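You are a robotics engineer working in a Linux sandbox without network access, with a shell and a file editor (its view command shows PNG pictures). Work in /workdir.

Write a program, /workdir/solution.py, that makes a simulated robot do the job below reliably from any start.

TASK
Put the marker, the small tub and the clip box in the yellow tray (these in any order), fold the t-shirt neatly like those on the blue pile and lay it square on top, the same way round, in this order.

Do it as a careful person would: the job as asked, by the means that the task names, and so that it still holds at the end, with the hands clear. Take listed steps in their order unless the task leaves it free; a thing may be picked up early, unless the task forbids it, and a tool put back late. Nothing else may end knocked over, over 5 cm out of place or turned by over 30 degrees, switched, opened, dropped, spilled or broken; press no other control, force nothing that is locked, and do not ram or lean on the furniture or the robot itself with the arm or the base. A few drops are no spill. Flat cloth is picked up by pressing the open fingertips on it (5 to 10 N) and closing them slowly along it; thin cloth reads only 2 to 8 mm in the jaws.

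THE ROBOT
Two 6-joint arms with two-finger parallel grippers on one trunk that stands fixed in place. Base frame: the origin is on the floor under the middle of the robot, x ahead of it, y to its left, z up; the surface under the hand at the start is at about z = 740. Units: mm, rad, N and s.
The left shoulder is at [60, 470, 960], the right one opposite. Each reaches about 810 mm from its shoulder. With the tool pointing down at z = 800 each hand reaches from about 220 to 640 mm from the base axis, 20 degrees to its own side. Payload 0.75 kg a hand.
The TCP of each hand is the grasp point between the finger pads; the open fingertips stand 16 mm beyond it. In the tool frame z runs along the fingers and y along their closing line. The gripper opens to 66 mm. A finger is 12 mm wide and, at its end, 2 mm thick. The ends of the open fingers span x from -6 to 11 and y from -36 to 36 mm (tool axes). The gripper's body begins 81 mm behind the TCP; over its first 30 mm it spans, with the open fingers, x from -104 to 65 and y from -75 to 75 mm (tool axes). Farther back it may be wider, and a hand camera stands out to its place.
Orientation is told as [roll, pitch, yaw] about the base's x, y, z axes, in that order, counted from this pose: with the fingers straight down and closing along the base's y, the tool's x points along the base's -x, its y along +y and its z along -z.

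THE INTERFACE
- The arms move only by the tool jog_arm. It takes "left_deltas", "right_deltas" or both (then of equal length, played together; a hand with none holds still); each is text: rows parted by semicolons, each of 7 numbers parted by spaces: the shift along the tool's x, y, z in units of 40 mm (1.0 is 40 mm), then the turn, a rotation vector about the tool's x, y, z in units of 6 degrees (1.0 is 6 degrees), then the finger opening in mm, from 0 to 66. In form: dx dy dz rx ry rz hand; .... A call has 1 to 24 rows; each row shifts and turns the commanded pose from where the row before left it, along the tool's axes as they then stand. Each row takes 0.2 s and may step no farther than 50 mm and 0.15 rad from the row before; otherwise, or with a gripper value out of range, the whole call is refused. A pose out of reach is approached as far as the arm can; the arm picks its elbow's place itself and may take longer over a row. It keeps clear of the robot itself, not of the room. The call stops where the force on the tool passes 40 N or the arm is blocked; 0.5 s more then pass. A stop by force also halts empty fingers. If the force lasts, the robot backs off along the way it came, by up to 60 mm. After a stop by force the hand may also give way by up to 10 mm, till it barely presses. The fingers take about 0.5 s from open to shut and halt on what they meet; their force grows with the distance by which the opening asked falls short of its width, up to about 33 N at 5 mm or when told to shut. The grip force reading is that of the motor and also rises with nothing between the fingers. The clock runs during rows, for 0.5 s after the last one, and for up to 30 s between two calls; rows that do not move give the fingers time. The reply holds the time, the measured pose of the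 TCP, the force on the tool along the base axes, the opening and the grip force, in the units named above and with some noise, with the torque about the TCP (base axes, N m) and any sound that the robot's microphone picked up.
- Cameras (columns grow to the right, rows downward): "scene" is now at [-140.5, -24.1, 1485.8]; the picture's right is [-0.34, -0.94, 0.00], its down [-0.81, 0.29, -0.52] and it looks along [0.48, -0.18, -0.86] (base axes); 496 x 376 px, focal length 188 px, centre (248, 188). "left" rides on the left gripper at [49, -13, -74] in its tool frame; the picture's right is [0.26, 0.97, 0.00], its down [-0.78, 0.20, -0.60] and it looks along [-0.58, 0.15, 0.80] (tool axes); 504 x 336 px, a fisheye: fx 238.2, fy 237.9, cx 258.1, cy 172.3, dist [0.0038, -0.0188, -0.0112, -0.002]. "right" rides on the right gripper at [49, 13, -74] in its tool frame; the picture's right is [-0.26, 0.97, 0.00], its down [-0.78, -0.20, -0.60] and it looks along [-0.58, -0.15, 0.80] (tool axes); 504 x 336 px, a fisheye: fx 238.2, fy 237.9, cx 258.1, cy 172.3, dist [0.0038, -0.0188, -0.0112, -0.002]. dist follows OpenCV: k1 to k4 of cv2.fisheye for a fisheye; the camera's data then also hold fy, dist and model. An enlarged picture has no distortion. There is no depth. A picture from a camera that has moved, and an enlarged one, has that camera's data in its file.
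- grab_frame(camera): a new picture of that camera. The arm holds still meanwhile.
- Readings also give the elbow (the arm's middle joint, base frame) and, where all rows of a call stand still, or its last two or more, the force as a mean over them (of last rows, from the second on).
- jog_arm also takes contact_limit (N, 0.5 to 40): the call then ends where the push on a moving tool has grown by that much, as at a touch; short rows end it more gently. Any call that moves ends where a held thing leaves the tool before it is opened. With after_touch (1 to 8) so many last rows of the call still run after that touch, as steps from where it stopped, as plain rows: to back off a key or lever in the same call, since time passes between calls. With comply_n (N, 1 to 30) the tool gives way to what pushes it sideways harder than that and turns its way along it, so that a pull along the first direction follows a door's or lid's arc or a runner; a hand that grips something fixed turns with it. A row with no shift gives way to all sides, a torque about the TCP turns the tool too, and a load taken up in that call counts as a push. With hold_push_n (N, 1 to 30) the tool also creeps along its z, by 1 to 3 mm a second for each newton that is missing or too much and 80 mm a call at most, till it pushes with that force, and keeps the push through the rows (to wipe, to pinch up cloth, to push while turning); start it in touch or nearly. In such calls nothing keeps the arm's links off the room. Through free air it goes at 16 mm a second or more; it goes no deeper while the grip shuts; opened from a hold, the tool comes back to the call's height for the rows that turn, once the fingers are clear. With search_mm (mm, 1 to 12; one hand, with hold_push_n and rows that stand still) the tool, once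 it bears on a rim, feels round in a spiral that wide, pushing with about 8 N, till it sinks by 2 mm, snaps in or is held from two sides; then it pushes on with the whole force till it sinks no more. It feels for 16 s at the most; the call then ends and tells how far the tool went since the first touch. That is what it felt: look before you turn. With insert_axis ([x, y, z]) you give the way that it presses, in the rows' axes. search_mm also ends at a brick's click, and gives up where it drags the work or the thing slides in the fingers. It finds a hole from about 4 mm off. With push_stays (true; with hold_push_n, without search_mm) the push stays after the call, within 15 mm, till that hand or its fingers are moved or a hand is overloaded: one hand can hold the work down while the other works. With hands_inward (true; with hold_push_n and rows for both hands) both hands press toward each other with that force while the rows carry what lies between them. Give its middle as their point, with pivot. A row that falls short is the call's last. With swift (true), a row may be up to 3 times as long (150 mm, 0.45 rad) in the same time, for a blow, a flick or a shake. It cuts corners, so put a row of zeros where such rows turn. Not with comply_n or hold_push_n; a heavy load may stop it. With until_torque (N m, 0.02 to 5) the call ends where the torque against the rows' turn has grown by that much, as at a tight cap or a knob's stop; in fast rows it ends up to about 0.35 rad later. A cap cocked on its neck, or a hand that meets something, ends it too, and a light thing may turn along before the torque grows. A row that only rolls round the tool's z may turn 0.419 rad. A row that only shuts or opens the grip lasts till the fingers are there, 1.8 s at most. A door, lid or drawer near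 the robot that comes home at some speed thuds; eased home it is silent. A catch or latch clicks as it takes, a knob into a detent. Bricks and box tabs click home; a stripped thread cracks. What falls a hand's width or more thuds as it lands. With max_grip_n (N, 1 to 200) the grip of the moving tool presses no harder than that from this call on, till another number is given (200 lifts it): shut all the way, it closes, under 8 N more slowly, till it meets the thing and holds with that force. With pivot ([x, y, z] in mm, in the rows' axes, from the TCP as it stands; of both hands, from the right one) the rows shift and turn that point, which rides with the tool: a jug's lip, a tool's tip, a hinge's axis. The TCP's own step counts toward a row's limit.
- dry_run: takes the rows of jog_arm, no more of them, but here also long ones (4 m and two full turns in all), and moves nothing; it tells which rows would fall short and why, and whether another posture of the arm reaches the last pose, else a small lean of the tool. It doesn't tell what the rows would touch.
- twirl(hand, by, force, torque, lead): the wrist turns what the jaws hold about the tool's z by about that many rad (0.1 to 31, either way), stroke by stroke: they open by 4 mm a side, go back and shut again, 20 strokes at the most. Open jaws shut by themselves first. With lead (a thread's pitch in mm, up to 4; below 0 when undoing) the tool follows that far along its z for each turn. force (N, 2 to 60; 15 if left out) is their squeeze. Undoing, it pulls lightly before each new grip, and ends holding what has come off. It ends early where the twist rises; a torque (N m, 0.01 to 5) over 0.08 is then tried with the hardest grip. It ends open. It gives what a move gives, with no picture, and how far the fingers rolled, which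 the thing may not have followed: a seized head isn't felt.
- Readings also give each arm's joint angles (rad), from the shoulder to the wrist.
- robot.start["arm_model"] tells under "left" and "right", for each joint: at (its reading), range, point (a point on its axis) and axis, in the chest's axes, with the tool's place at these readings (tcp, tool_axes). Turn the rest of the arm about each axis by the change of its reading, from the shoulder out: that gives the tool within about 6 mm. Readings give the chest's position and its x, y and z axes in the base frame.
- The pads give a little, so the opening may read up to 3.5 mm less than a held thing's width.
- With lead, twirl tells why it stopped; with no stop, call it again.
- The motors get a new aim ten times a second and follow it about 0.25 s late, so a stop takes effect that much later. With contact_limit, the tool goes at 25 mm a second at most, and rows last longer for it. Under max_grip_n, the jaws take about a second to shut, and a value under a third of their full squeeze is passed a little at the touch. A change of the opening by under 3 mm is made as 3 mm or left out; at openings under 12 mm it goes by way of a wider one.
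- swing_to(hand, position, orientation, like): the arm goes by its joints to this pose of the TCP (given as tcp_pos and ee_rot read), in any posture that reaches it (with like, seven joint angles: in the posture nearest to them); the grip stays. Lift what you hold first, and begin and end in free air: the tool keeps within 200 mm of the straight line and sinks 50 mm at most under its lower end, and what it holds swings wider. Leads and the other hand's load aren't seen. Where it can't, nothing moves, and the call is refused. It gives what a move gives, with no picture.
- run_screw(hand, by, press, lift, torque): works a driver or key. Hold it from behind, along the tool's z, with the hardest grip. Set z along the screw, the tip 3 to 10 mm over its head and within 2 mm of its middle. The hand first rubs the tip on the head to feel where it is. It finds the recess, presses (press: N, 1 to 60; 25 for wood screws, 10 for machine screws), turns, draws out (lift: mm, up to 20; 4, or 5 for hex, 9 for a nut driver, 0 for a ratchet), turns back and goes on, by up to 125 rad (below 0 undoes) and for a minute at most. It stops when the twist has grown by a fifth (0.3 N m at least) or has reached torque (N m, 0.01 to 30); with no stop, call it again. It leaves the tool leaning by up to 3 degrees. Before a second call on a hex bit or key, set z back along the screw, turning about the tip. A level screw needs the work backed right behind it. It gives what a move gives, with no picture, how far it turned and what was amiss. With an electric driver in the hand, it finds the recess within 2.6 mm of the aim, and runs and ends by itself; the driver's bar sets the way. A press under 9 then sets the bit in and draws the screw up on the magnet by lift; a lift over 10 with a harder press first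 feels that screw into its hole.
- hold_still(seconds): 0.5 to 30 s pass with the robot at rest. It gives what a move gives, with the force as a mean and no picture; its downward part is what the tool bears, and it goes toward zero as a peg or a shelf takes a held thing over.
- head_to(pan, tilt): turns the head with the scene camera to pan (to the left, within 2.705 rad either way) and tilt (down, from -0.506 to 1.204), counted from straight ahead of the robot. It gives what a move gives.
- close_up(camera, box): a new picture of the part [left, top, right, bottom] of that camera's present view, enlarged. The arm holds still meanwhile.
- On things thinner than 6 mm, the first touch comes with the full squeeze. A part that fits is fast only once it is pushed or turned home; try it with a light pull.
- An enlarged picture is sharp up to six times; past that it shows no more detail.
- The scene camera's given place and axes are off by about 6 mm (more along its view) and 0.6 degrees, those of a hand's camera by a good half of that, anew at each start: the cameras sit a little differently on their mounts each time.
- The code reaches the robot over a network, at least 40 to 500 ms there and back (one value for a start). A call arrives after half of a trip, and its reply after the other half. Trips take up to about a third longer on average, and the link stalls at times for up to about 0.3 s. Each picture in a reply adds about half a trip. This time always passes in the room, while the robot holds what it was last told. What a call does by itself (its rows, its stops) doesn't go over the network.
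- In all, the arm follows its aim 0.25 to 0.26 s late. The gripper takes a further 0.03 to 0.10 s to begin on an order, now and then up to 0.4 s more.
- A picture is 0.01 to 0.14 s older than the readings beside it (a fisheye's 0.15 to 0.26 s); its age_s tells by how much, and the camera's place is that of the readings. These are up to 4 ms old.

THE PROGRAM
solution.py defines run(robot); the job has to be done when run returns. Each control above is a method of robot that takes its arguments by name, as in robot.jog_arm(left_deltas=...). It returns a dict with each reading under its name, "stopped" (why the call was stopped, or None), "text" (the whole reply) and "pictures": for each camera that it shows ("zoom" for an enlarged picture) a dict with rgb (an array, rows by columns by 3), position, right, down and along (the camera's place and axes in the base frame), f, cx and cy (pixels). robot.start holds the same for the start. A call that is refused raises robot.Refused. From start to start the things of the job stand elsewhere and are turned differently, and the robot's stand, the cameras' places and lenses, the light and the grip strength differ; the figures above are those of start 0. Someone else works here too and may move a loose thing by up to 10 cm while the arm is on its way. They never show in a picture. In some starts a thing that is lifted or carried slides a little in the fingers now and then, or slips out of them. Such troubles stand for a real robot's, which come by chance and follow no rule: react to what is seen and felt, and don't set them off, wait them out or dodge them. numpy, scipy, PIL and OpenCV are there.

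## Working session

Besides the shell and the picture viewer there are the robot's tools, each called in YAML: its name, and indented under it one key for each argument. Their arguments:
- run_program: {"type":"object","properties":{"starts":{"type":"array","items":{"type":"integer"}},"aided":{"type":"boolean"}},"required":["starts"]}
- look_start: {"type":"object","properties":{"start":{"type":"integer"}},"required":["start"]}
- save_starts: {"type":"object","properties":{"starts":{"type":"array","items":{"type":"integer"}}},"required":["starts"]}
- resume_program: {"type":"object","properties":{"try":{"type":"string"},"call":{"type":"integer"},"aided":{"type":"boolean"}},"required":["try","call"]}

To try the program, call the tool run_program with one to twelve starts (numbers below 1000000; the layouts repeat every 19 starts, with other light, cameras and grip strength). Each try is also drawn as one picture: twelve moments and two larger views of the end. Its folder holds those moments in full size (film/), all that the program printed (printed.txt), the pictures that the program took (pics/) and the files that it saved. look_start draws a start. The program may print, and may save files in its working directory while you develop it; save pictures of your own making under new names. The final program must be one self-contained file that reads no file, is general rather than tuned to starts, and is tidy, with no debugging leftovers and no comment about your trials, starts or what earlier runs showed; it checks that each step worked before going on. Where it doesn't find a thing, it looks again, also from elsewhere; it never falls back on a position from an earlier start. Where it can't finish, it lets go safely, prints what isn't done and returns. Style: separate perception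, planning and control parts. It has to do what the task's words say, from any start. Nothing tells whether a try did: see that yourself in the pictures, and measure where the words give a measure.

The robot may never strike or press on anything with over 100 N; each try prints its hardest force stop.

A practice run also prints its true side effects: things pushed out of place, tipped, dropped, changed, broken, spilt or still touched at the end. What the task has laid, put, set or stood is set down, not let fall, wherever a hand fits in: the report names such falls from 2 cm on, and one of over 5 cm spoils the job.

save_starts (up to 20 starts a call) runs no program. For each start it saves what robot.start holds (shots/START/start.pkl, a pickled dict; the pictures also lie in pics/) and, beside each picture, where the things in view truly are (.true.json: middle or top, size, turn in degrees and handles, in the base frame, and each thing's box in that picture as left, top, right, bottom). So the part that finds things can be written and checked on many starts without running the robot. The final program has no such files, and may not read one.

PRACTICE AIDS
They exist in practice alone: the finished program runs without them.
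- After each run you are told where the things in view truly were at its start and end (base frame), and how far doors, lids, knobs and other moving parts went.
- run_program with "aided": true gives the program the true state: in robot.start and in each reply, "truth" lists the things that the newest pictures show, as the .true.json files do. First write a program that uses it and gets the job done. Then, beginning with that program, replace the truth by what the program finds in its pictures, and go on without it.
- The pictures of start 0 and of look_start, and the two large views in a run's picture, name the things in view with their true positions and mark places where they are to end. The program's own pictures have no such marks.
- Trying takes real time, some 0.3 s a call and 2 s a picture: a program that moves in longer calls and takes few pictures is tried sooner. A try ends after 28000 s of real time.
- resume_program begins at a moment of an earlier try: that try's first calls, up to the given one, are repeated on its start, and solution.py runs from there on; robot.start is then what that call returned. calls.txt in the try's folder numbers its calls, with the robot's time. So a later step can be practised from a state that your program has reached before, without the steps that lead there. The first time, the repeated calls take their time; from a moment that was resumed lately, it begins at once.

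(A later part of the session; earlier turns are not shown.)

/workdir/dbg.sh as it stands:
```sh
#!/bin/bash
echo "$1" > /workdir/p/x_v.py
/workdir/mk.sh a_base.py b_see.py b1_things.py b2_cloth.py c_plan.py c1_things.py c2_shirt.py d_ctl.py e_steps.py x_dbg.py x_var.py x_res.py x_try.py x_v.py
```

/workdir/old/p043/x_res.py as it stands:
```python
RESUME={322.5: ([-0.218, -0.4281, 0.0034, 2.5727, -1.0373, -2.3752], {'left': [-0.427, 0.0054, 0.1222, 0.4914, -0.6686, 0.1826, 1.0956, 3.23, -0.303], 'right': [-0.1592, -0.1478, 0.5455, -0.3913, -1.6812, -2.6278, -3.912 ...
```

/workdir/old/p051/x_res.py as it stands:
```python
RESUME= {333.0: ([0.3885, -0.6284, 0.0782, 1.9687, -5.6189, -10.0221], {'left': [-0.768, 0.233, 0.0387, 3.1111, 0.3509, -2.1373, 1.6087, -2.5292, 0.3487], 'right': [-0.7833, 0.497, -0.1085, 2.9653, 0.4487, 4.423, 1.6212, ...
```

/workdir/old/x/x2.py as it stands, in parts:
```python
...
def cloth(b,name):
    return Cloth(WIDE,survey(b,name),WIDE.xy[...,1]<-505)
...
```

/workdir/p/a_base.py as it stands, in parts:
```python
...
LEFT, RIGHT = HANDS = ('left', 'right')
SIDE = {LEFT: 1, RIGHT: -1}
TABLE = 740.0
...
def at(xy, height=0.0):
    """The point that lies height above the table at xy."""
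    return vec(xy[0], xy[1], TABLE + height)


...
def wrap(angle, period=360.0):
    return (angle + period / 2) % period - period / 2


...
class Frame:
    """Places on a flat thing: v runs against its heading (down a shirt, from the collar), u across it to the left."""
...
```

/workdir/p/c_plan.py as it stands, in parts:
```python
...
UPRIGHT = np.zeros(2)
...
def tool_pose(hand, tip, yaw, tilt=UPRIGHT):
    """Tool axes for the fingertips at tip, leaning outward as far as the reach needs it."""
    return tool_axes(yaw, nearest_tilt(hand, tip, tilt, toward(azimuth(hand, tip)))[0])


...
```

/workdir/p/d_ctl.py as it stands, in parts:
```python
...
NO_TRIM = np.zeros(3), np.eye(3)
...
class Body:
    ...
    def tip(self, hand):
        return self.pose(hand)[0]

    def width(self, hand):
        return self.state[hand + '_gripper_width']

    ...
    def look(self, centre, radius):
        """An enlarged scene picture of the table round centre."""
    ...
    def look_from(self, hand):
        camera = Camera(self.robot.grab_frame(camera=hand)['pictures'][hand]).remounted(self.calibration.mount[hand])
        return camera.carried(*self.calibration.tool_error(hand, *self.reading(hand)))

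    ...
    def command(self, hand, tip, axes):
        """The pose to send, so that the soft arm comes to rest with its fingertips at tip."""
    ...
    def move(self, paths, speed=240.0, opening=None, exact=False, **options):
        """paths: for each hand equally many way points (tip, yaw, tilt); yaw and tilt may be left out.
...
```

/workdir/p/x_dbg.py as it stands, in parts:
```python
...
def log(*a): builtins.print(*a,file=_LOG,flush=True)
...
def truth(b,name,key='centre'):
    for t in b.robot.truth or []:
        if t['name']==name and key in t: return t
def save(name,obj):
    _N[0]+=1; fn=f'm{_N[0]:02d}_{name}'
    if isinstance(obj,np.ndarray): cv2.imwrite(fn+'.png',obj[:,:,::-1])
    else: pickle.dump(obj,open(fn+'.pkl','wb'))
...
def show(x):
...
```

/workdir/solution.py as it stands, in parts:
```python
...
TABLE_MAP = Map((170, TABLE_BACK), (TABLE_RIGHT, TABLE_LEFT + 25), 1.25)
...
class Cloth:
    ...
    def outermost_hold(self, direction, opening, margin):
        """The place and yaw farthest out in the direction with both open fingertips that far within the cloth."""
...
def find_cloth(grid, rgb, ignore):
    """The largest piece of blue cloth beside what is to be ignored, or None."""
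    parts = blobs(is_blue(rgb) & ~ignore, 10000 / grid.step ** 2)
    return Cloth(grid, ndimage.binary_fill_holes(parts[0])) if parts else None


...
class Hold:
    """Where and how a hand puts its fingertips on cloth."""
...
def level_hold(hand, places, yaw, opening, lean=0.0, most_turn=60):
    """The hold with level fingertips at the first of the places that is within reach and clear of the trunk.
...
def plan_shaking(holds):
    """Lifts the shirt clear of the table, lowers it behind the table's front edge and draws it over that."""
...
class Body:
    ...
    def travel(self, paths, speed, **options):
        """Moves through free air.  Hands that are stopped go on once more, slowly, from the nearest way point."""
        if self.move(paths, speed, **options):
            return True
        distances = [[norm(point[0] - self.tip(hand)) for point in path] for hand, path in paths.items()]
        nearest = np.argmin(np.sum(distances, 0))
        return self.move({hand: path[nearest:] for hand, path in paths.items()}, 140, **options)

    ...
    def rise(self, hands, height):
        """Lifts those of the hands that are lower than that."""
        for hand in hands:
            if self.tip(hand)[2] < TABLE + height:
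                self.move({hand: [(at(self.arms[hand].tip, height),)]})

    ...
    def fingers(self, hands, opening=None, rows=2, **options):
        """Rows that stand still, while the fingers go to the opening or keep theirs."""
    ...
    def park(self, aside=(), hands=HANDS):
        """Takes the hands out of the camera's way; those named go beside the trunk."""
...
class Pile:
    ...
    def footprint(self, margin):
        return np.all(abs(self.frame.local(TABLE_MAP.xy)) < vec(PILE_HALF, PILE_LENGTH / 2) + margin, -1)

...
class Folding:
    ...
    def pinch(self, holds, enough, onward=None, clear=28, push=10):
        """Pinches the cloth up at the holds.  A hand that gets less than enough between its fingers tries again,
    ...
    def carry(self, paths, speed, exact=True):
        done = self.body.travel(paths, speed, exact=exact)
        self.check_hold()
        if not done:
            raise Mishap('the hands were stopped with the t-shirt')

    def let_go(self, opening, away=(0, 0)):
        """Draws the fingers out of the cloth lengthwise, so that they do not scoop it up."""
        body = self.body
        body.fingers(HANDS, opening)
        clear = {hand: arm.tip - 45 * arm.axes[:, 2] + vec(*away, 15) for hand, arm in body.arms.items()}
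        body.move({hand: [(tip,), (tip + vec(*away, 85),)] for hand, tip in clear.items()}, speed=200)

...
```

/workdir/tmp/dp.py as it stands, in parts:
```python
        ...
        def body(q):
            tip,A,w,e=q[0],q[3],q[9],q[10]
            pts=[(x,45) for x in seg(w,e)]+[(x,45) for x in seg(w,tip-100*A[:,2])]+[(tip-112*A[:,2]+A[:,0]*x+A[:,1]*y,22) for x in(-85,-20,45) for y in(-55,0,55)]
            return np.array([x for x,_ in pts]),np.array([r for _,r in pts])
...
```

```bash
cd /workdir; python3 tmp/recal.py 051 173:130 > p/x_res.py; cat p/x_res.py; cat > tmp/v173.py <<'E'
def trial(body,pile,F):
    def shot(n):
        body.look((380,70,780),420); save(n,LOOKS[-1]['cam']['rgb'])
    log('W',body.width(LEFT),body.width(RIGHT),body.state['left_force'],body.state['right_force'],body.tip(LEFT),body.tip(RIGHT))
    for h in HANDS:
        a=body.arms[h]; a.opening=0
        a.tip,a.yaw,a.tilt=at((300,70+SIDE[h]*258),100),0,UPRIGHT; a.axes=tool_pose(h,a.tip,0); a.trim=NO_TRIM; a.sent=body.command(h,a.tip,a.axes)
    shot('a')
    for h in HANDS: save('hand',body.look_from(h).rgb)
    for p in (0.2,0.4,0.6,0.8):
        body.move({LEFT:[(at((300+412*p,327),100),0)],RIGHT:[(at((300+362*p,-187),100-30*p),0)]},240); shot('b')
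E
./dbg.sh "$(cat tmp/v173.py)"; grep -h -A16 "shake_out" runs/042_start1*/log.txt runs/039_start1*/log.txt | grep -E "n=(17|16|15|14|13) " | cut -c1-200 | head -40
```

```text
RESUME= {140.4: ([-0.4321, 0.2584, 0.4251, 0.9147, -1.8281, -2.8018], {'left': [0.4189, -0.0301, -0.0663, -1.26, 0.1093, 0.4831, -1.1638, 2.4783, -2.2286], 'right': [0.3358, 0.1038, 0.1573, -1.4165, 1.4207, 3.0593, 6.0512, 1.6374, 1.4147]}, {'left': [-0.4892, -0.0942, -0.0634, 0.0104, 1.8866, -5.4867], 'right': [0.1045, 0.0087, 0.0047, 2.704, 1.4337, -0.5789]})}
  #131 t=143.2 r=465 n=15 {} L[725. 322. 778.] e[-2. -4.  3.] a[-1.  0. -0.] F[ 0. -2.  1.] w3.4 R[ 681. -183.  762.] e[-5.  4.  2.] a[-0.  1.  0.] F[0. 2. 1.] w2.6 
  #132 t=190.7 r=573 n=16 {} L[721. 313. 777.] e[ -6. -13.   2.] a[-1.  0. -1.] F[-0. -4.  1.] w4.3 R[ 678. -175.  763.] e[-8. 12.  3.] a[-0.  0.  1.] F[2. 5. 1.] w3.1 
  #129 t=170.6 r=513 n=15 {} L[723. 318. 777.] e[-4. -8.  2.] a[-1.  0. -1.] F[ 1. -2.  2.] w3.8 R[ 680. -181.  760.] e[-6.  6.  0.] a[-0.  1.  0.] F[1. 3. 1.] w3.8 
  #134 t=170.2 r=599 n=16 {} L[723. 319. 776.] e[-4. -7.  1.] a[-1. -0. -0.] F[ 2. -1.  1.] w3.8 R[ 683. -183.  762.] e[-3.  4.  2.] a[-0.  0.  0.] F[2. 2. 1.] w2.7 
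  #135 t=164.6 r=520 n=16 {} L[723. 321. 776.] e[-4. -5.  1.] a[-1.  0. -0.] F[ 2. -2.  2.] w3.8 R[ 680. -184.  762.] e[-6.  3.  2.] a[-0.  1.  0.] F[1. 2. 1.] w3.5 
  #145 t=198.9 r=578 n=15 {} L[724. 320. 775.] e[-3. -6.  0.] a[-0.  2. -0.] F[ 2. -1.  2.] w3.2 R[ 680. -183.  762.] e[-6.  4.  2.] a[-0.  1.  1.] F[2. 2. 0.] w2.9 
  #147 t=179.9 r=546 n=15 {} L[721. 320. 776.] e[-6. -6.  1.] a[ 0.  2. -1.] F[ 2. -1.  1.] w3.8 R[ 679. -184.  763.] e[-7.  3.  3.] a[-0.  0.  0.] F[0. 2. 1.] w1.7 
  #135 t=148.0 r=427 n=15 {} L[725. 318. 778.] e[-2. -8.  3.] a[-1.  0. -0.] F[ 1. -2.  1.] w4.1 R[ 679. -180.  762.] e[-7.  7.  2.] a[-0.  1.  0.] F[1. 4. 2.] w3.2 
  #131 t=162.5 r=504 n=16 {} L[721. 318. 776.] e[-6. -8.  1.] a[-1.  0. -1.] F[ 2. -3.  2.] w3.7 R[ 679. -181.  761.] e[-7.  6.  1.] a[0. 1. 1.] F[2. 3. 2.] w2.9 
  #134 t=171.4 r=525 n=16 {} L[721. 309. 776.] e[ -6. -17.   1.] a[-1.  1. -1.] F[ 1. -6.  2.] w3.5 R[ 677. -171.  766.] e[-9. 16.  6.] a[0. 1. 1.] F[1. 6. 1.] w2.9 
  #130 t=149.9 r=510 n=16 {} L[723. 317. 778.] e[-4. -9.  3.] a[-1.  0. -1.] F[-0. -2.  2.] w4.2 R[ 678. -180.  760.] e[-8.  7.  0.] a[-0.  1.  0.] F[3. 4. 1.] w3.8 
  #128 t=163.7 r=459 n=16 {} L[721. 320. 777.] e[-6. -6.  2.] a[-0.  0. -1.] F[ 0. -3.  1.] w3.4 R[ 681. -181.  760.] e[-5.  6.  0.] a[-0.  1.  1.] F[1. 4. 1.] w3.3 
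  #131 t=143.2 r=385 n=15 {} L[723. 320. 777.] e[-4. -6.  2.] a[-1.  0. -0.] F[ 0. -2.  1.] w3.1 R[ 680. -183.  763.] e[-6.  4.  3.] a[-0.  1.  0.] F[1. 2. 1.] w3.4 
  #130 t=172.5 r=405 n=16 {} L[722. 320. 779.] e[-5. -6.  4.] a[-1.  0. -1.] F[-0. -2.  2.] w4.2 R[ 679. -182.  762.] e[-7.  5.  2.] a[-0.  1.  0.] F[2. 4. 2.] w3.6 
  #139 t=144.7 r=404 n=16 {} L[720. 312. 776.] e[ -7. -14.   1.] a[-1.  0. -1.] F[ 1. -5.  0.] w4.7 R[ 679. -177.  761.] e[-7. 10.  1.] a[0. 1. 1.] F[2. 4. 1.] w3.4 
  #130 t=139.6 r=334 n=16 {} L[722. 320. 775.] e[-5. -6.  0.] a[-1.  0. -0.] F[ 2. -2. -0.] w3.6 R[ 679. -185.  760.] e[-7.  2.  0.] a[-1.  1.  0.] F[-2.  1.  2.] w3.4 
  #146 t=209.6 r=440 n=16 {} L[721. 309. 775.] e[ -6. -17.   0.] a[-1.  0. -1.] F[ 1. -5.  1.] w4.1 R[ 678. -174.  764.] e[-8. 13.  4.] a[0. 1. 1.] F[1. 5. 2.] w3.1 
  #128 t=176.1 r=471 n=16 {} L[721. 311. 777.] e[ -6. -15.   2.] a[-1.  0. -1.] F[ 1. -5.  1.] w4.0 R[ 677. -176.  764.] e[-9. 11.  4.] a[0. 1. 1.] F[2. 5. 1.] w3.4 
  #131 t=151.3 r=335 n=16 {} L[722. 320. 777.] e[-5. -6.  2.] a[ 0.  1. -0.] F[ 2. -2.  2.] w3.6 R[ 681. -184.  763.] e[-5.  3.  3.] a[-0.  1.  0.] F[2. 2. 0.] w2.9 
  #132 t=142.5 r=386 n=15 {} L[721. 321. 778.] e[-6. -5.  3.] a[-1.  0. -0.] F[ 2. -2.  2.] w4.3 R[ 682. -182.  763.] e[-4.  5.  3.] a[-0.  1.  0.] F[2. 3. 1.] w3.6 
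  #130 t=141.2 r=351 n=16 {} L[721. 318. 777.] e[-6. -8.  2.] a[-1.  0. -1.] F[-0. -3.  2.] w4.2 R[ 680. -179.  761.] e[-6.  8.  1.] a[-0.  1.  1.] F[1. 4. 1.] w4.0 
  #127 t=155.9 r=372 n=16 {} L[722. 319. 776.] e[-5. -7.  1.] a[-1.  0. -1.] F[ 1. -1.  1.] w3.6 R[ 681. -182.  761.] e[-5.  5.  1.] a[-0.  1.  1.] F[1. 3. 2.] w2.6 
  #134 t=172.8 r=405 n=15 {} L[723. 322. 775.] e[-4. -4. -0.] a[-1.  1. -1.] F[ 2. -2.  0.] w3.4 R[ 680. -184.  764.] e[-6.  3.  4.] a[-1.  1.  0.] F[2. 2. 2.] w3.1 
  #128 t=154.4 r=336 n=16 {} L[723. 320. 773.] e[-4. -6. -2.] a[-0.  1. -1.] F[ 2. -2.  2.] w3.5 R[ 681. -182.  762.] e[-5.  5.  2.] a[-0.  1.  0.] F[3. 2. 1.] w3.0 
```

resume_program:
  try: "051_start173"
  call: 130
  aided: true

```text
start 173: the program ran to its end; ended at 147 s after 12 calls; force stops 0; side effects: work tee is still touched; picture: runs/053_start173/film.png
truly, at the start (base frame, mm): marker middle [660.0, 170.0, 750.0], turned -77.0 degrees; yellow tray top [356.0, 161.0, 744.0], turned -94.0 degrees; small tub middle [513.0, 242.0, 763.0], turned -73.0 degrees; clip box middle [518.0, 136.0, 754.0], turned -93.0 degrees; work t-shirt middle [543.0, -171.0, 757.0], its own corners (two of the hem, then the upper outer ends) [[769.0, -450.0, 742.0], [291.0, -436.0, 742.0], [457.0, 14.0, 743.0], [637.0, -1.0, 741.0]], the middle of its top edge [566.0, -48.0, 776.0], 49% lying open; yellow tray middle [356.0, 161.0, 755.0], turned -94.0 degrees
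truly, at the end (base frame, mm): marker middle [768.0, 506.0, 754.0], turned -2.0 degrees; small tub middle [714.0, 441.0, 767.0], turned -1.0 degrees; clip box middle [817.0, 445.0, 758.0], turned 1.0 degrees; work t-shirt middle [316.0, 324.0, 684.0], its own corners (two of the hem, then the upper outer ends) [[184.0, 333.0, 385.0], [211.0, 189.0, 638.0], [625.0, 335.0, 850.0], [233.0, 414.0, 458.0]], the middle of its top edge [332.0, 489.0, 742.0], 27% lying open; yellow tray middle [770.0, 467.0, 755.0], turned 0.0 degrees
```

```bash
cd /workdir; cp old/sol051.py solution.py; d=$(ls -d runs/*_start173 | tail -1); echo $d; cut -c1-320 $d/log.txt; python3 - $d <<'E'
import cv2,numpy as np,glob,sys
ims=[cv2.resize(cv2.imread(f),(620,470)) for f in sorted(glob.glob(sys.argv[1]+'/m0*.png'))]
ims+= [ims[0]*0]*(-len(ims)%3)
cv2.imwrite('tmp/a.png',np.vstack([np.hstack(ims[k:k+3]) for k in range(0,len(ims),3)]))
E
```

```text
runs/053_start173
W 3.8 3.4 [0.9, -3.8, 1.1] [-1.6, 2.2, 0.2] [297.8 324.9 841.5] [ 299.1 -186.4  844.4]
  #4 t=142.6 r=190 n=2 {} L[375. 329. 838.] e[0. 0. 0.] a[0. 0. 0.] F[-2.  1. -1.] w3.8 R[ 367. -189.  834.] e[0. 0. 0.] a[0. 0. 0.] F[ 0.  0. -0.] w0.0 stopped in row 2 (right hand): the held thing left the tool; the commanded pose is now the measured one
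  #6 t=143.8 r=195 n=2 {} L[459. 328. 841.] e[-5.  1.  1.] a[-0.  0. -0.] F[-6.  1. -1.] w3.8 R[ 441. -188.  835.] e[-4. -1.  7.] a[0. 0. 0.] F[-5. -3. -1.] w0.0 
  #8 t=145.0 r=202 n=2 {} L[544. 327. 843.] e[-4. -0.  3.] a[-0.  0. -0.] F[-8.  2. -2.] w3.8 R[ 514. -188.  831.] e[-3. -1.  9.] a[ 0.  0. -0.] F[-7. -3. -1.] w0.0 
  #10 t=146.4 r=208 n=2 {} L[627. 326. 844.] e[-3. -1.  4.] a[-0.  1. -0.] F[-14.   2.  -2.] w3.8 R[ 587. -188.  826.] e[-3. -1. 10.] a[0. 1. 0.] F[-10.  -6.   0.] w0.0 
```

View /workdir/tmp/a.png

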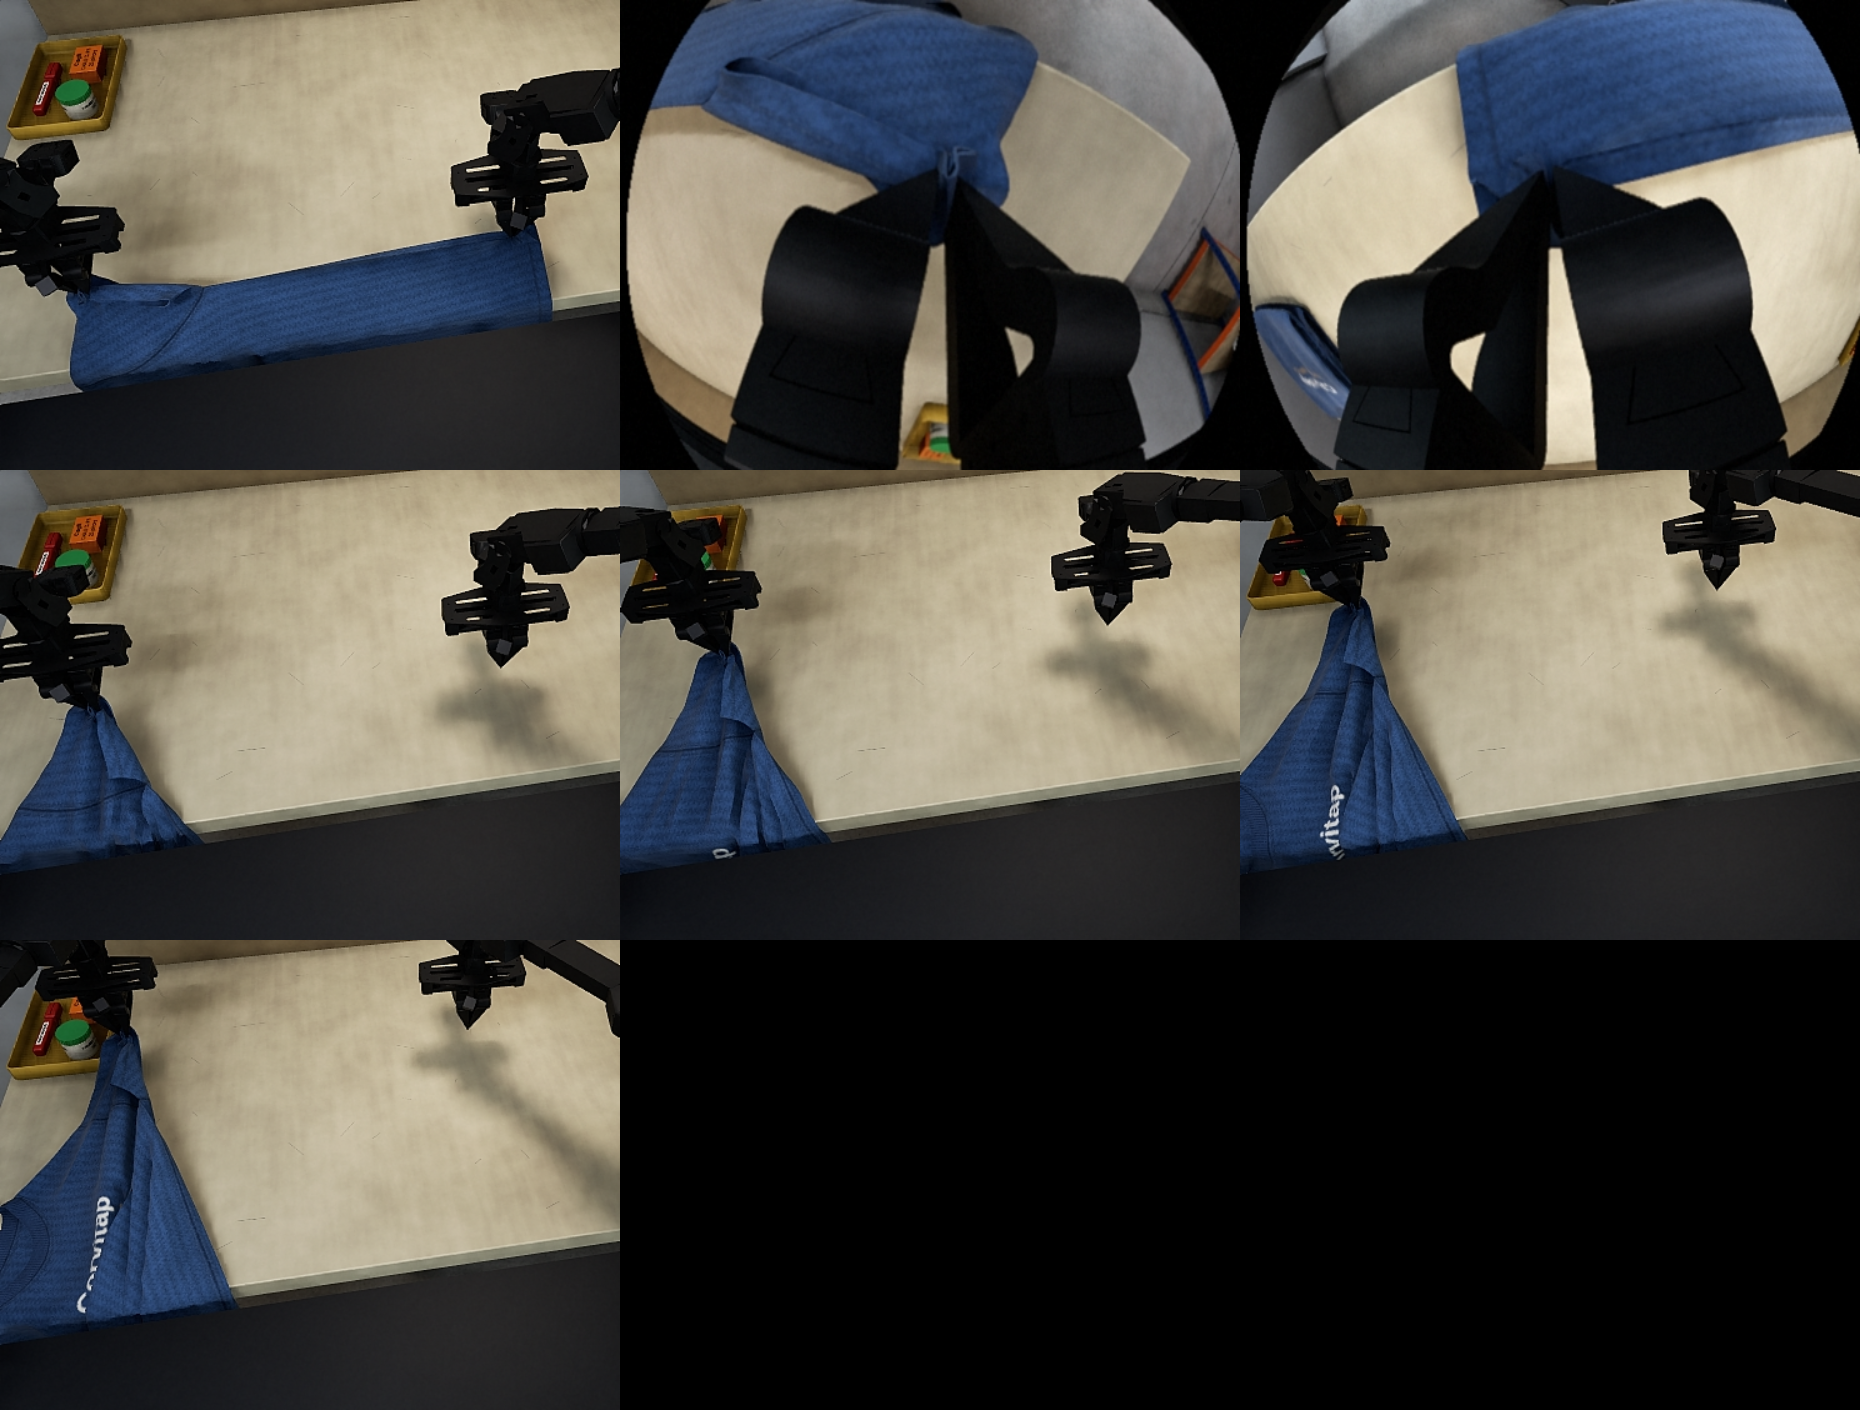

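```bash
cd /workdir; for f in runs/0[2-4]*/log.txt; do n=$(grep -c "held thing left" $f); if [ $n -gt 0 ]; then echo "$f $n: $(awk '/^## /{s=$2} /held thing left/{match($0,/\((left|right) hand\)/); printf "%s%s ", s, substr($0,RSTART,RLENGTH)}' $f)"; fi; done; echo; for r in $(ls runs | cut -c1-3 | sort -u | awk '$1>=20'); do echo -n "$r:$(ls -d runs/${r}_* | wc -l)/$(grep -l shake_out runs/${r}_*/log.txt 2>/dev/null | wc -l) "; done; echo; sed -n 60,126p p/c_plan.py
```

```text
runs/020_start10/log.txt 1: Folding.pinch(left hand) 
runs/024_start20/log.txt 1: Folding.pinch(right hand) 
runs/027_start55/log.txt 1: Tidying.hover(left hand) 
runs/042_start131/log.txt 1: Tidying.find(left hand) 

020:12/12 021:12/12 022:1/0 023:12/10 024:12/11 025:12/11 026:12/12 027:12/12 028:1/0 029:1/0 030:1/0 031:12/12 032:1/0 033:12/12 034:1/0 035:1/0 036:1/0 037:12/11 038:12/12 039:12/12 040:1/0 041:1/0 042:12/12 043:12/0 045:1/0 046:1/0 047:12/0 049:1/0 050:1/0 051:12/0 053:1/0 

def level_tilt(hand, tip, yaw, lean=0.0):
    """A tilt about the closing line, which keeps both fingertips level, and by how much it is beyond the arm."""
    way = toward(yaw) * (1 if toward(yaw) @ toward(azimuth(hand, tip)) > 0 else -1)
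    return nearest_tilt(hand, tip, lean * way, way)


@dataclass(frozen=True)
class Hold:
    """Where and how a hand puts its fingertips on cloth."""
    xy: np.ndarray
    yaw: float
    tilt: np.ndarray
    opening: float

    def above(self, height):
        return at(self.xy, height), self.yaw, self.tilt

    def shifted(self, by):
        return replace(self, xy=self.xy + by)


def level_hold(hand, places, yaw, opening, lean=0.0, most_turn=60):
    """The hold with level fingertips at the first of the places that is within reach and clear of the trunk.
    Its yaw and outward lean are as near to the wanted ones as can be."""
    for xy in places:
        tip = at(xy + 8 * toward(azimuth(hand, xy)))
        for turn in sorted(range(-most_turn, most_turn + 1, 5), key=abs):
            if level_tilt(hand, tip, yaw + turn, lean)[1] < 0.5:
                hold = Hold(xy, yaw + turn, level_tilt(hand, at(xy), yaw + turn, lean)[0], opening)
                if (at(xy) - (WRIST_TO_TCP + TCP_TO_TIP) * tool_axes(hold.yaw, hold.tilt)[:, 2])[0] > TRUNK_FRONT:
                    return hold
    raise Mishap('a place on the cloth is out of reach')


def overreach(hand, tip, poses):
    """For each of several tool axes, by how much it is beyond the arm's reach and joints, or too flat for the table."""
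    def angle(a, b):
        return np.degrees(np.arccos(np.clip(np.sum(a * b, -1) / (norm(a) * norm(b) + 1e-9), -1, 1)))

    fingers = poses[:, :, 2]
    wrist = tip - (WRIST_TO_TCP + TCP_TO_TIP) * fingers
    distance, shoulder, forearm = arm_angles(hand, wrist)
    hinge, bend = np.cross(forearm, fingers), angle(forearm, fingers)
    roll = angle(hinge, np.cross(UP, wrist - SHOULDER[hand]))
    excesses = (distance - WRIST_REACH, 200 * (shoulder - 1.15), roll - 95, 18 - bend, bend - 118,
                angle(hinge, poses[:, :, 1]) - 157, angle(fingers, -UP) - steepest_tilt(tip))
    return np.maximum(excesses, 0).sum(0)


def steady_path(hand, hold, ridge, tips, turns):
    """Way points through the tips for a hand that holds one end of a ridge of cloth, which turns about the vertical.
    Where the arm needs it the hand rolls about the ridge; it pitches as little as it can, as that kinks the cloth."""
    roll, pitch = (grid.ravel() for grid in np.meshgrid(np.arange(-100.0, 101, 5), np.arange(-60.0, 61, 5)))
    stands = spin(np.outer(roll, ridge)) @ spin(np.outer(pitch, np.cross(ridge, UP))) @ tool_axes(hold.yaw, hold.tilt)
    change = 2 * (np.subtract.outer(roll, roll) ** 2 + np.subtract.outer(pitch, pitch) ** 2)
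    awkward = 0.1 * roll ** 2 + np.where(pitch > 0, 0.3, 1.0) * pitch ** 2
    total, sources = change[np.argmin(awkward)], []
    for tip, turn in zip(tips, turns):
        ways = total + change
        sources.append(ways.argmin(1))
        total = ways.min(1) + awkward + 300 * overreach(hand, tip, spin(vec(0, 0, turn)) @ stands)
    path, best = [], np.argmin(total)
    for tip, turn, source in zip(tips[::-1], turns[::-1], sources[::-1]):
        path.append((tip, *yaw_and_tilt(spin(vec(0, 0, turn)) @ stands[best], hold.yaw + turn)))
        best = source[best]
    return path[::-1]
```

```bash
cd /workdir; grep -n "TABLE_FRONT" p/a_base.py | head -3; cat > tmp/v173.py <<'E'
def plan_trailing(hand):
    side=SIDE[hand]
    st=[(480,80,680,0),(300,40,560,0),(215,40,540,0),(220,40,260,0),(300,20,100,0),(600,0,80,10),(680,150,60,30),(730,310,40,40)]
    return {hand:[(at((x,y*side),h),yaw*side,UPRIGHT) for x,y,h,yaw in st]}
def trial(body,pile,F):
    def shot(n):
        body.look((450,70,780),480); save(n,LOOKS[-1]['cam']['rgb']); log('TRUTH',truth(body,'work t-shirt'))
    pile.frame=pile.home=Frame((550,-740),0)
    for h in HANDS:
        a=body.arms[h]; a.opening=0
        a.tip,a.yaw,a.tilt=at((300,70+SIDE[h]*258),100),0,UPRIGHT; a.axes=tool_pose(h,a.tip,0); a.trim=NO_TRIM; a.sent=body.command(h,a.tip,a.axes)
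    body.travel({LEFT:[(at((500,327),100),0)],RIGHT:[(at((480,-187),90),0)]},240) if KEEP==LEFT else None
    free=RIGHT if KEEP==LEFT else LEFT
    body.fingers([free],40); body.rise([free],200); body.park(hands=[free]); shot('a')
    p=plan_trailing(KEEP)[KEEP]
    for part in (p[:1],p[1:5],p[5:6],p[6:]):
        body.travel({KEEP:part},240); shot('b')
    cams=[body.look((500,y),420) for y in (-300,250)]
    view=TABLE_MAP.view(cams,TABLE+4); cloth=find_cloth(TABLE_MAP,view,pile.footprint(25))
    xy,yaw=cloth.outermost_hold(direction=-55*SIDE[KEEP],opening=52,margin=11)
    log('HOLD',xy,yaw)
    hold=level_hold(free,[xy],wrap(yaw,180),52); log(show(hold))
    holds=F.pinch({free:hold},{free:1.5},clear=35); shot('c')
    holds[KEEP]=Hold(body.tip(KEEP)[:2]-(60,60*SIDE[KEEP]),body.arms[KEEP].yaw,UPRIGHT,0)
    for paths, speed in zip(plan_shaking(holds), (320, 240, 240)):
        F.carry(paths, speed, exact=False)
    F.let_go(40, (-8, 0)); body.park(); shot('d')
KEEP=LEFT
E
cat > tmp/sh.sh <<'E'
cd /workdir; cp old/sol051.py solution.py; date; d=$(ls -d runs/*_start173 | tail -1); echo $d; cut -c1-420 $d/log.txt | grep -v "^  #.* n=[123] " ; python3 - $d <<'F'
import cv2,numpy as np,glob,sys
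ims=[cv2.resize(cv2.imread(f),(620,470)) for f in sorted(glob.glob(sys.argv[1]+'/m*.png'))]
ims+= [ims[0]*0]*(-len(ims)%3)
cv2.imwrite('tmp/a.png',np.vstack([np.hstack(ims[k:k+3]) for k in range(0,len(ims),3)]))
F
E
./dbg.sh "$(cat tmp/v173.py)"
```

```text
18:TABLE_FRONT, TABLE_BACK, TABLE_LEFT, TABLE_RIGHT = 240.0, 930.0, 545.0, -1000.0
```

resume_program:
  try: "051_start173"
  call: 130
  aided: true

```text
start 173: the program ran to its end; ended at 217 s after 54 calls; force stops 0; side effects: none; picture: runs/054_start173/film.png
truly, at the start (base frame, mm): marker middle [660.0, 170.0, 750.0], turned -77.0 degrees; yellow tray top [356.0, 161.0, 744.0], turned -94.0 degrees; small tub middle [513.0, 242.0, 763.0], turned -73.0 degrees; clip box middle [518.0, 136.0, 754.0], turned -93.0 degrees; work t-shirt middle [543.0, -171.0, 757.0], its own corners (two of the hem, then the upper outer ends) [[769.0, -450.0, 742.0], [291.0, -436.0, 742.0], [457.0, 14.0, 743.0], [637.0, -1.0, 741.0]], the middle of its top edge [566.0, -48.0, 776.0], 49% lying open; yellow tray middle [356.0, 161.0, 755.0], turned -94.0 degrees
truly, at the end (base frame, mm): marker middle [768.0, 506.0, 754.0], turned -2.0 degrees; small tub middle [714.0, 441.0, 767.0], turned -1.0 degrees; clip box middle [817.0, 445.0, 758.0], turned 1.0 degrees; work t-shirt middle [458.0, 80.0, 736.0], its own corners (two of the hem, then the upper outer ends) [[278.0, -216.0, 762.0], [598.0, -207.0, 742.0], [746.0, 299.0, 759.0], [228.0, 179.0, 582.0]], the middle of its top edge [418.0, 345.0, 742.0], 76% lying open; folded blue t-shirt middle [550.0, -740.0, 769.0], turned -91.0 degrees; folded blue t-shirt middle [567.0, -739.0, 749.0], turned -94.0 degrees
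```

```bash
bash /workdir/tmp/sh.sh
```

```text
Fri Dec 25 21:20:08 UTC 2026
runs/054_start173
  #1 t=142.4 r=36 n=5 {} L[424. 328. 839.] e[0. 0. 0.] a[0. 0. 0.] F[-1. -0. -0.] w3.8 R[ 414. -190.  831.] e[0. 0. 0.] a[0. 0. 0.] F[1. 0. 1.] w0.0 stopped in row 4 (right hand): the held thing left the tool; the commanded pose is now the measured one
  #5 t=147.4 r=56 n=4 {'swift': True} R[ 342. -477.  975.] e[ 2.  3. -5.] a[1. 0. 0.] F[ 4. -2.  0.] w39.9 
TRUTH {'name': 'work t-shirt', 'centre': [271.0, 320.0, 599.0], 'corners': [[158.0, 275.0, 462.0], [238.0, 186.0, 493.0], [515.0, 333.0, 846.0], [271.0, 518.0, 620.0]], 'top_z': 863.0, 'own_corners': [[196.0, 307.0, 256.0], [211.0, 218.0, 505.0], [497.0, 337.0, 849.0], [228.0, 397.0, 328.0]], 'lies_open': 0.18, 'neck': [250.0, 489.0, 693.0]}
  #7 t=152.8 r=81 n=22 {} L[ 487.   72. 1410.] e[  7.  -8. -10.] a[2. 1. 0.] F[-0.  1. -5.] w3.8 
TRUTH {'name': 'work t-shirt', 'centre': [512.0, 47.0, 1021.0], 'corners': [[378.0, 106.0, 742.0], [469.0, -36.0, 825.0], [570.0, -20.0, 1142.0], [592.0, 107.0, 853.0]], 'top_z': 1423.0, 'own_corners': [[361.0, 85.0, 742.0], [534.0, -15.0, 898.0], [491.0, 81.0, 1403.0], [539.0, 92.0, 743.0]], 'lies_open': 0.08, 'neck': [541.0, 1.0, 1072.0]}
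  #9 t=157.9 r=110 n=21 {} L[301.  22. 841.] e[1. 2. 1.] a[ 1. -0. -0.] F[-4.  6.  0.] w3.8 
TRUTH {'name': 'work t-shirt', 'centre': [308.0, 32.0, 748.0], 'corners': [[167.0, -31.0, 705.0], [520.0, 4.0, 747.0], [517.0, 98.0, 765.0], [246.0, 161.0, 738.0]], 'top_z': 861.0, 'own_corners': [[356.0, 85.0, 742.0], [245.0, 8.0, 728.0], [300.0, 33.0, 846.0], [512.0, 95.0, 753.0]], 'lies_open': 0.18, 'neck': [236.0, 107.0, 686.0]}
  #11 t=160.9 r=130 n=11 {} L[600.  -1. 833.] e[-0. -1. 13.] a[ 0. -0. -0.] F[ 2. -2.  2.] w3.8 
TRUTH {'name': 'work t-shirt', 'centre': [394.0, 25.0, 773.0], 'corners': [[210.0, -46.0, 754.0], [605.0, -20.0, 834.0], [610.0, 32.0, 816.0], [244.0, 142.0, 749.0]], 'top_z': 850.0, 'own_corners': [[358.0, 85.0, 742.0], [240.0, 4.0, 736.0], [598.0, 9.0, 831.0], [515.0, 95.0, 745.0]], 'lies_open': 0.18, 'neck': [299.0, 112.0, 747.0]}
  #13 t=163.2 r=148 n=8 {} L[725. 309. 776.] e[-5. -1. -4.] a[ 0.  2. -0.] F[ 7. -3. -1.] w3.8 
TRUTH {'name': 'work t-shirt', 'centre': [547.0, 126.0, 768.0], 'corners': [[373.0, 105.0, 752.0], [481.0, -58.0, 759.0], [739.0, 303.0, 775.0], [704.0, 331.0, 756.0]], 'top_z': 828.0, 'own_corners': [[459.0, 116.0, 742.0], [434.0, -16.0, 770.0], [717.0, 315.0, 777.0], [570.0, 217.0, 741.0]], 'lies_open': 0.2, 'neck': [433.0, 138.0, 747.0]}
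HOLD [547.5 -26.2] -60.0
H(548,-26;-95;[ 3. 35.])
## Folding.pinch ({right:H(548,-26;-95;[ 3. 35.])}, {right:1.5}) call 16 t 163.2 real 153
  #17 t=165.8 r=169 n=6 {'swift': True} R[544. -29. 859.] e[-4. -3.  9.] a[-0. -0.  0.] F[-8. -4. -0.] w52.1 
  #43 t=197.3 r=372 n=4 {} L[730. 309. 841.] e[ 0. -1.  6.] a[ 0.  1. -0.] F[-12.   3.  -1.] w3.8 R[551. -20. 762.] e[ -8.  -7. -38.] a[-0. -0.  1.] F[10.  6. -2.] w1.5 
=> pinch {right:H(548,-26;-95;[ 3. 35.])}
TRUTH {'name': 'work t-shirt', 'centre': [556.0, 129.0, 770.0], 'corners': [[381.0, 101.0, 751.0], [520.0, -64.0, 756.0], [738.0, 313.0, 817.0], [707.0, 334.0, 797.0]], 'top_z': 837.0, 'own_corners': [[464.0, 118.0, 742.0], [458.0, -43.0, 755.0], [715.0, 316.0, 821.0], [572.0, 224.0, 741.0]], 'lies_open': 0.2, 'neck': [442.0, 141.0, 747.0]}
  #47 t=202.3 r=404 n=13 {'swift': True} L[ 492.  157. 1394.] e[ 12. -21. -26.] a[ 2.  4. -2.] F[  3. -10.   2.] w3.8 R[ 491. -319. 1402.] e[ 11.  19. -18.] a[2. 1. 3.] F[ 1.  9. -2.] w1.5 
  #48 t=207.5 r=428 n=23 {} L[296. 317. 845.] e[ -4. -11.   5.] a[-1.  0. -0.] F[ -0. -10.   2.] w4.6 R[ 296. -177.  846.] e[-4. 11.  6.] a[ 3. -3.  1.] F[-1. 12.  2.] w1.9 
  #49 t=211.2 r=451 n=15 {} L[718. 304. 776.] e[ -9. -22.   1.] a[-1.  1. -1.] F[ 2. -7.  1.] w4.2 R[ 677. -167.  766.] e[-9. 20.  6.] a[ 2. -2.  2.] F[2. 7. 1.] w1.9 
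  #51 t=214.7 r=466 n=6 {} L[685. 332. 883.] e[ -5.   1. -31.] a[1. 4. 0.] F[-1.  0. -2.] w39.9 R[ 644. -201.  868.] e[ -4.  -4. -30.] a[0. 0. 0.] F[ 4.  2. -1.] w39.9 
  #52 t=216.5 r=468 n=5 {'swift': True} L[345. 479. 974.] e[ 5. -1. -6.] a[-0.  1.  0.] F[ 3. -0. -0.] w39.9 R[ 345. -478.  976.] e[ 5.  2. -4.] a[0. 1. 0.] F[ 4. -0.  0.] w39.9 
TRUTH {'name': 'work t-shirt', 'centre': [458.0, 80.0, 736.0], 'corners': [[243.0, -219.0, 750.0], [661.0, -180.0, 742.0], [758.0, 303.0, 743.0], [242.0, 304.0, 737.0]], 'top_z': 780.0, 'own_corners': [[278.0, -216.0, 762.0], [598.0, -207.0, 742.0], [746.0, 299.0, 759.0], [228.0, 179.0, 582.0]], 'lies_open': 0.76, 'neck': [418.0, 345.0, 742.0]}
```

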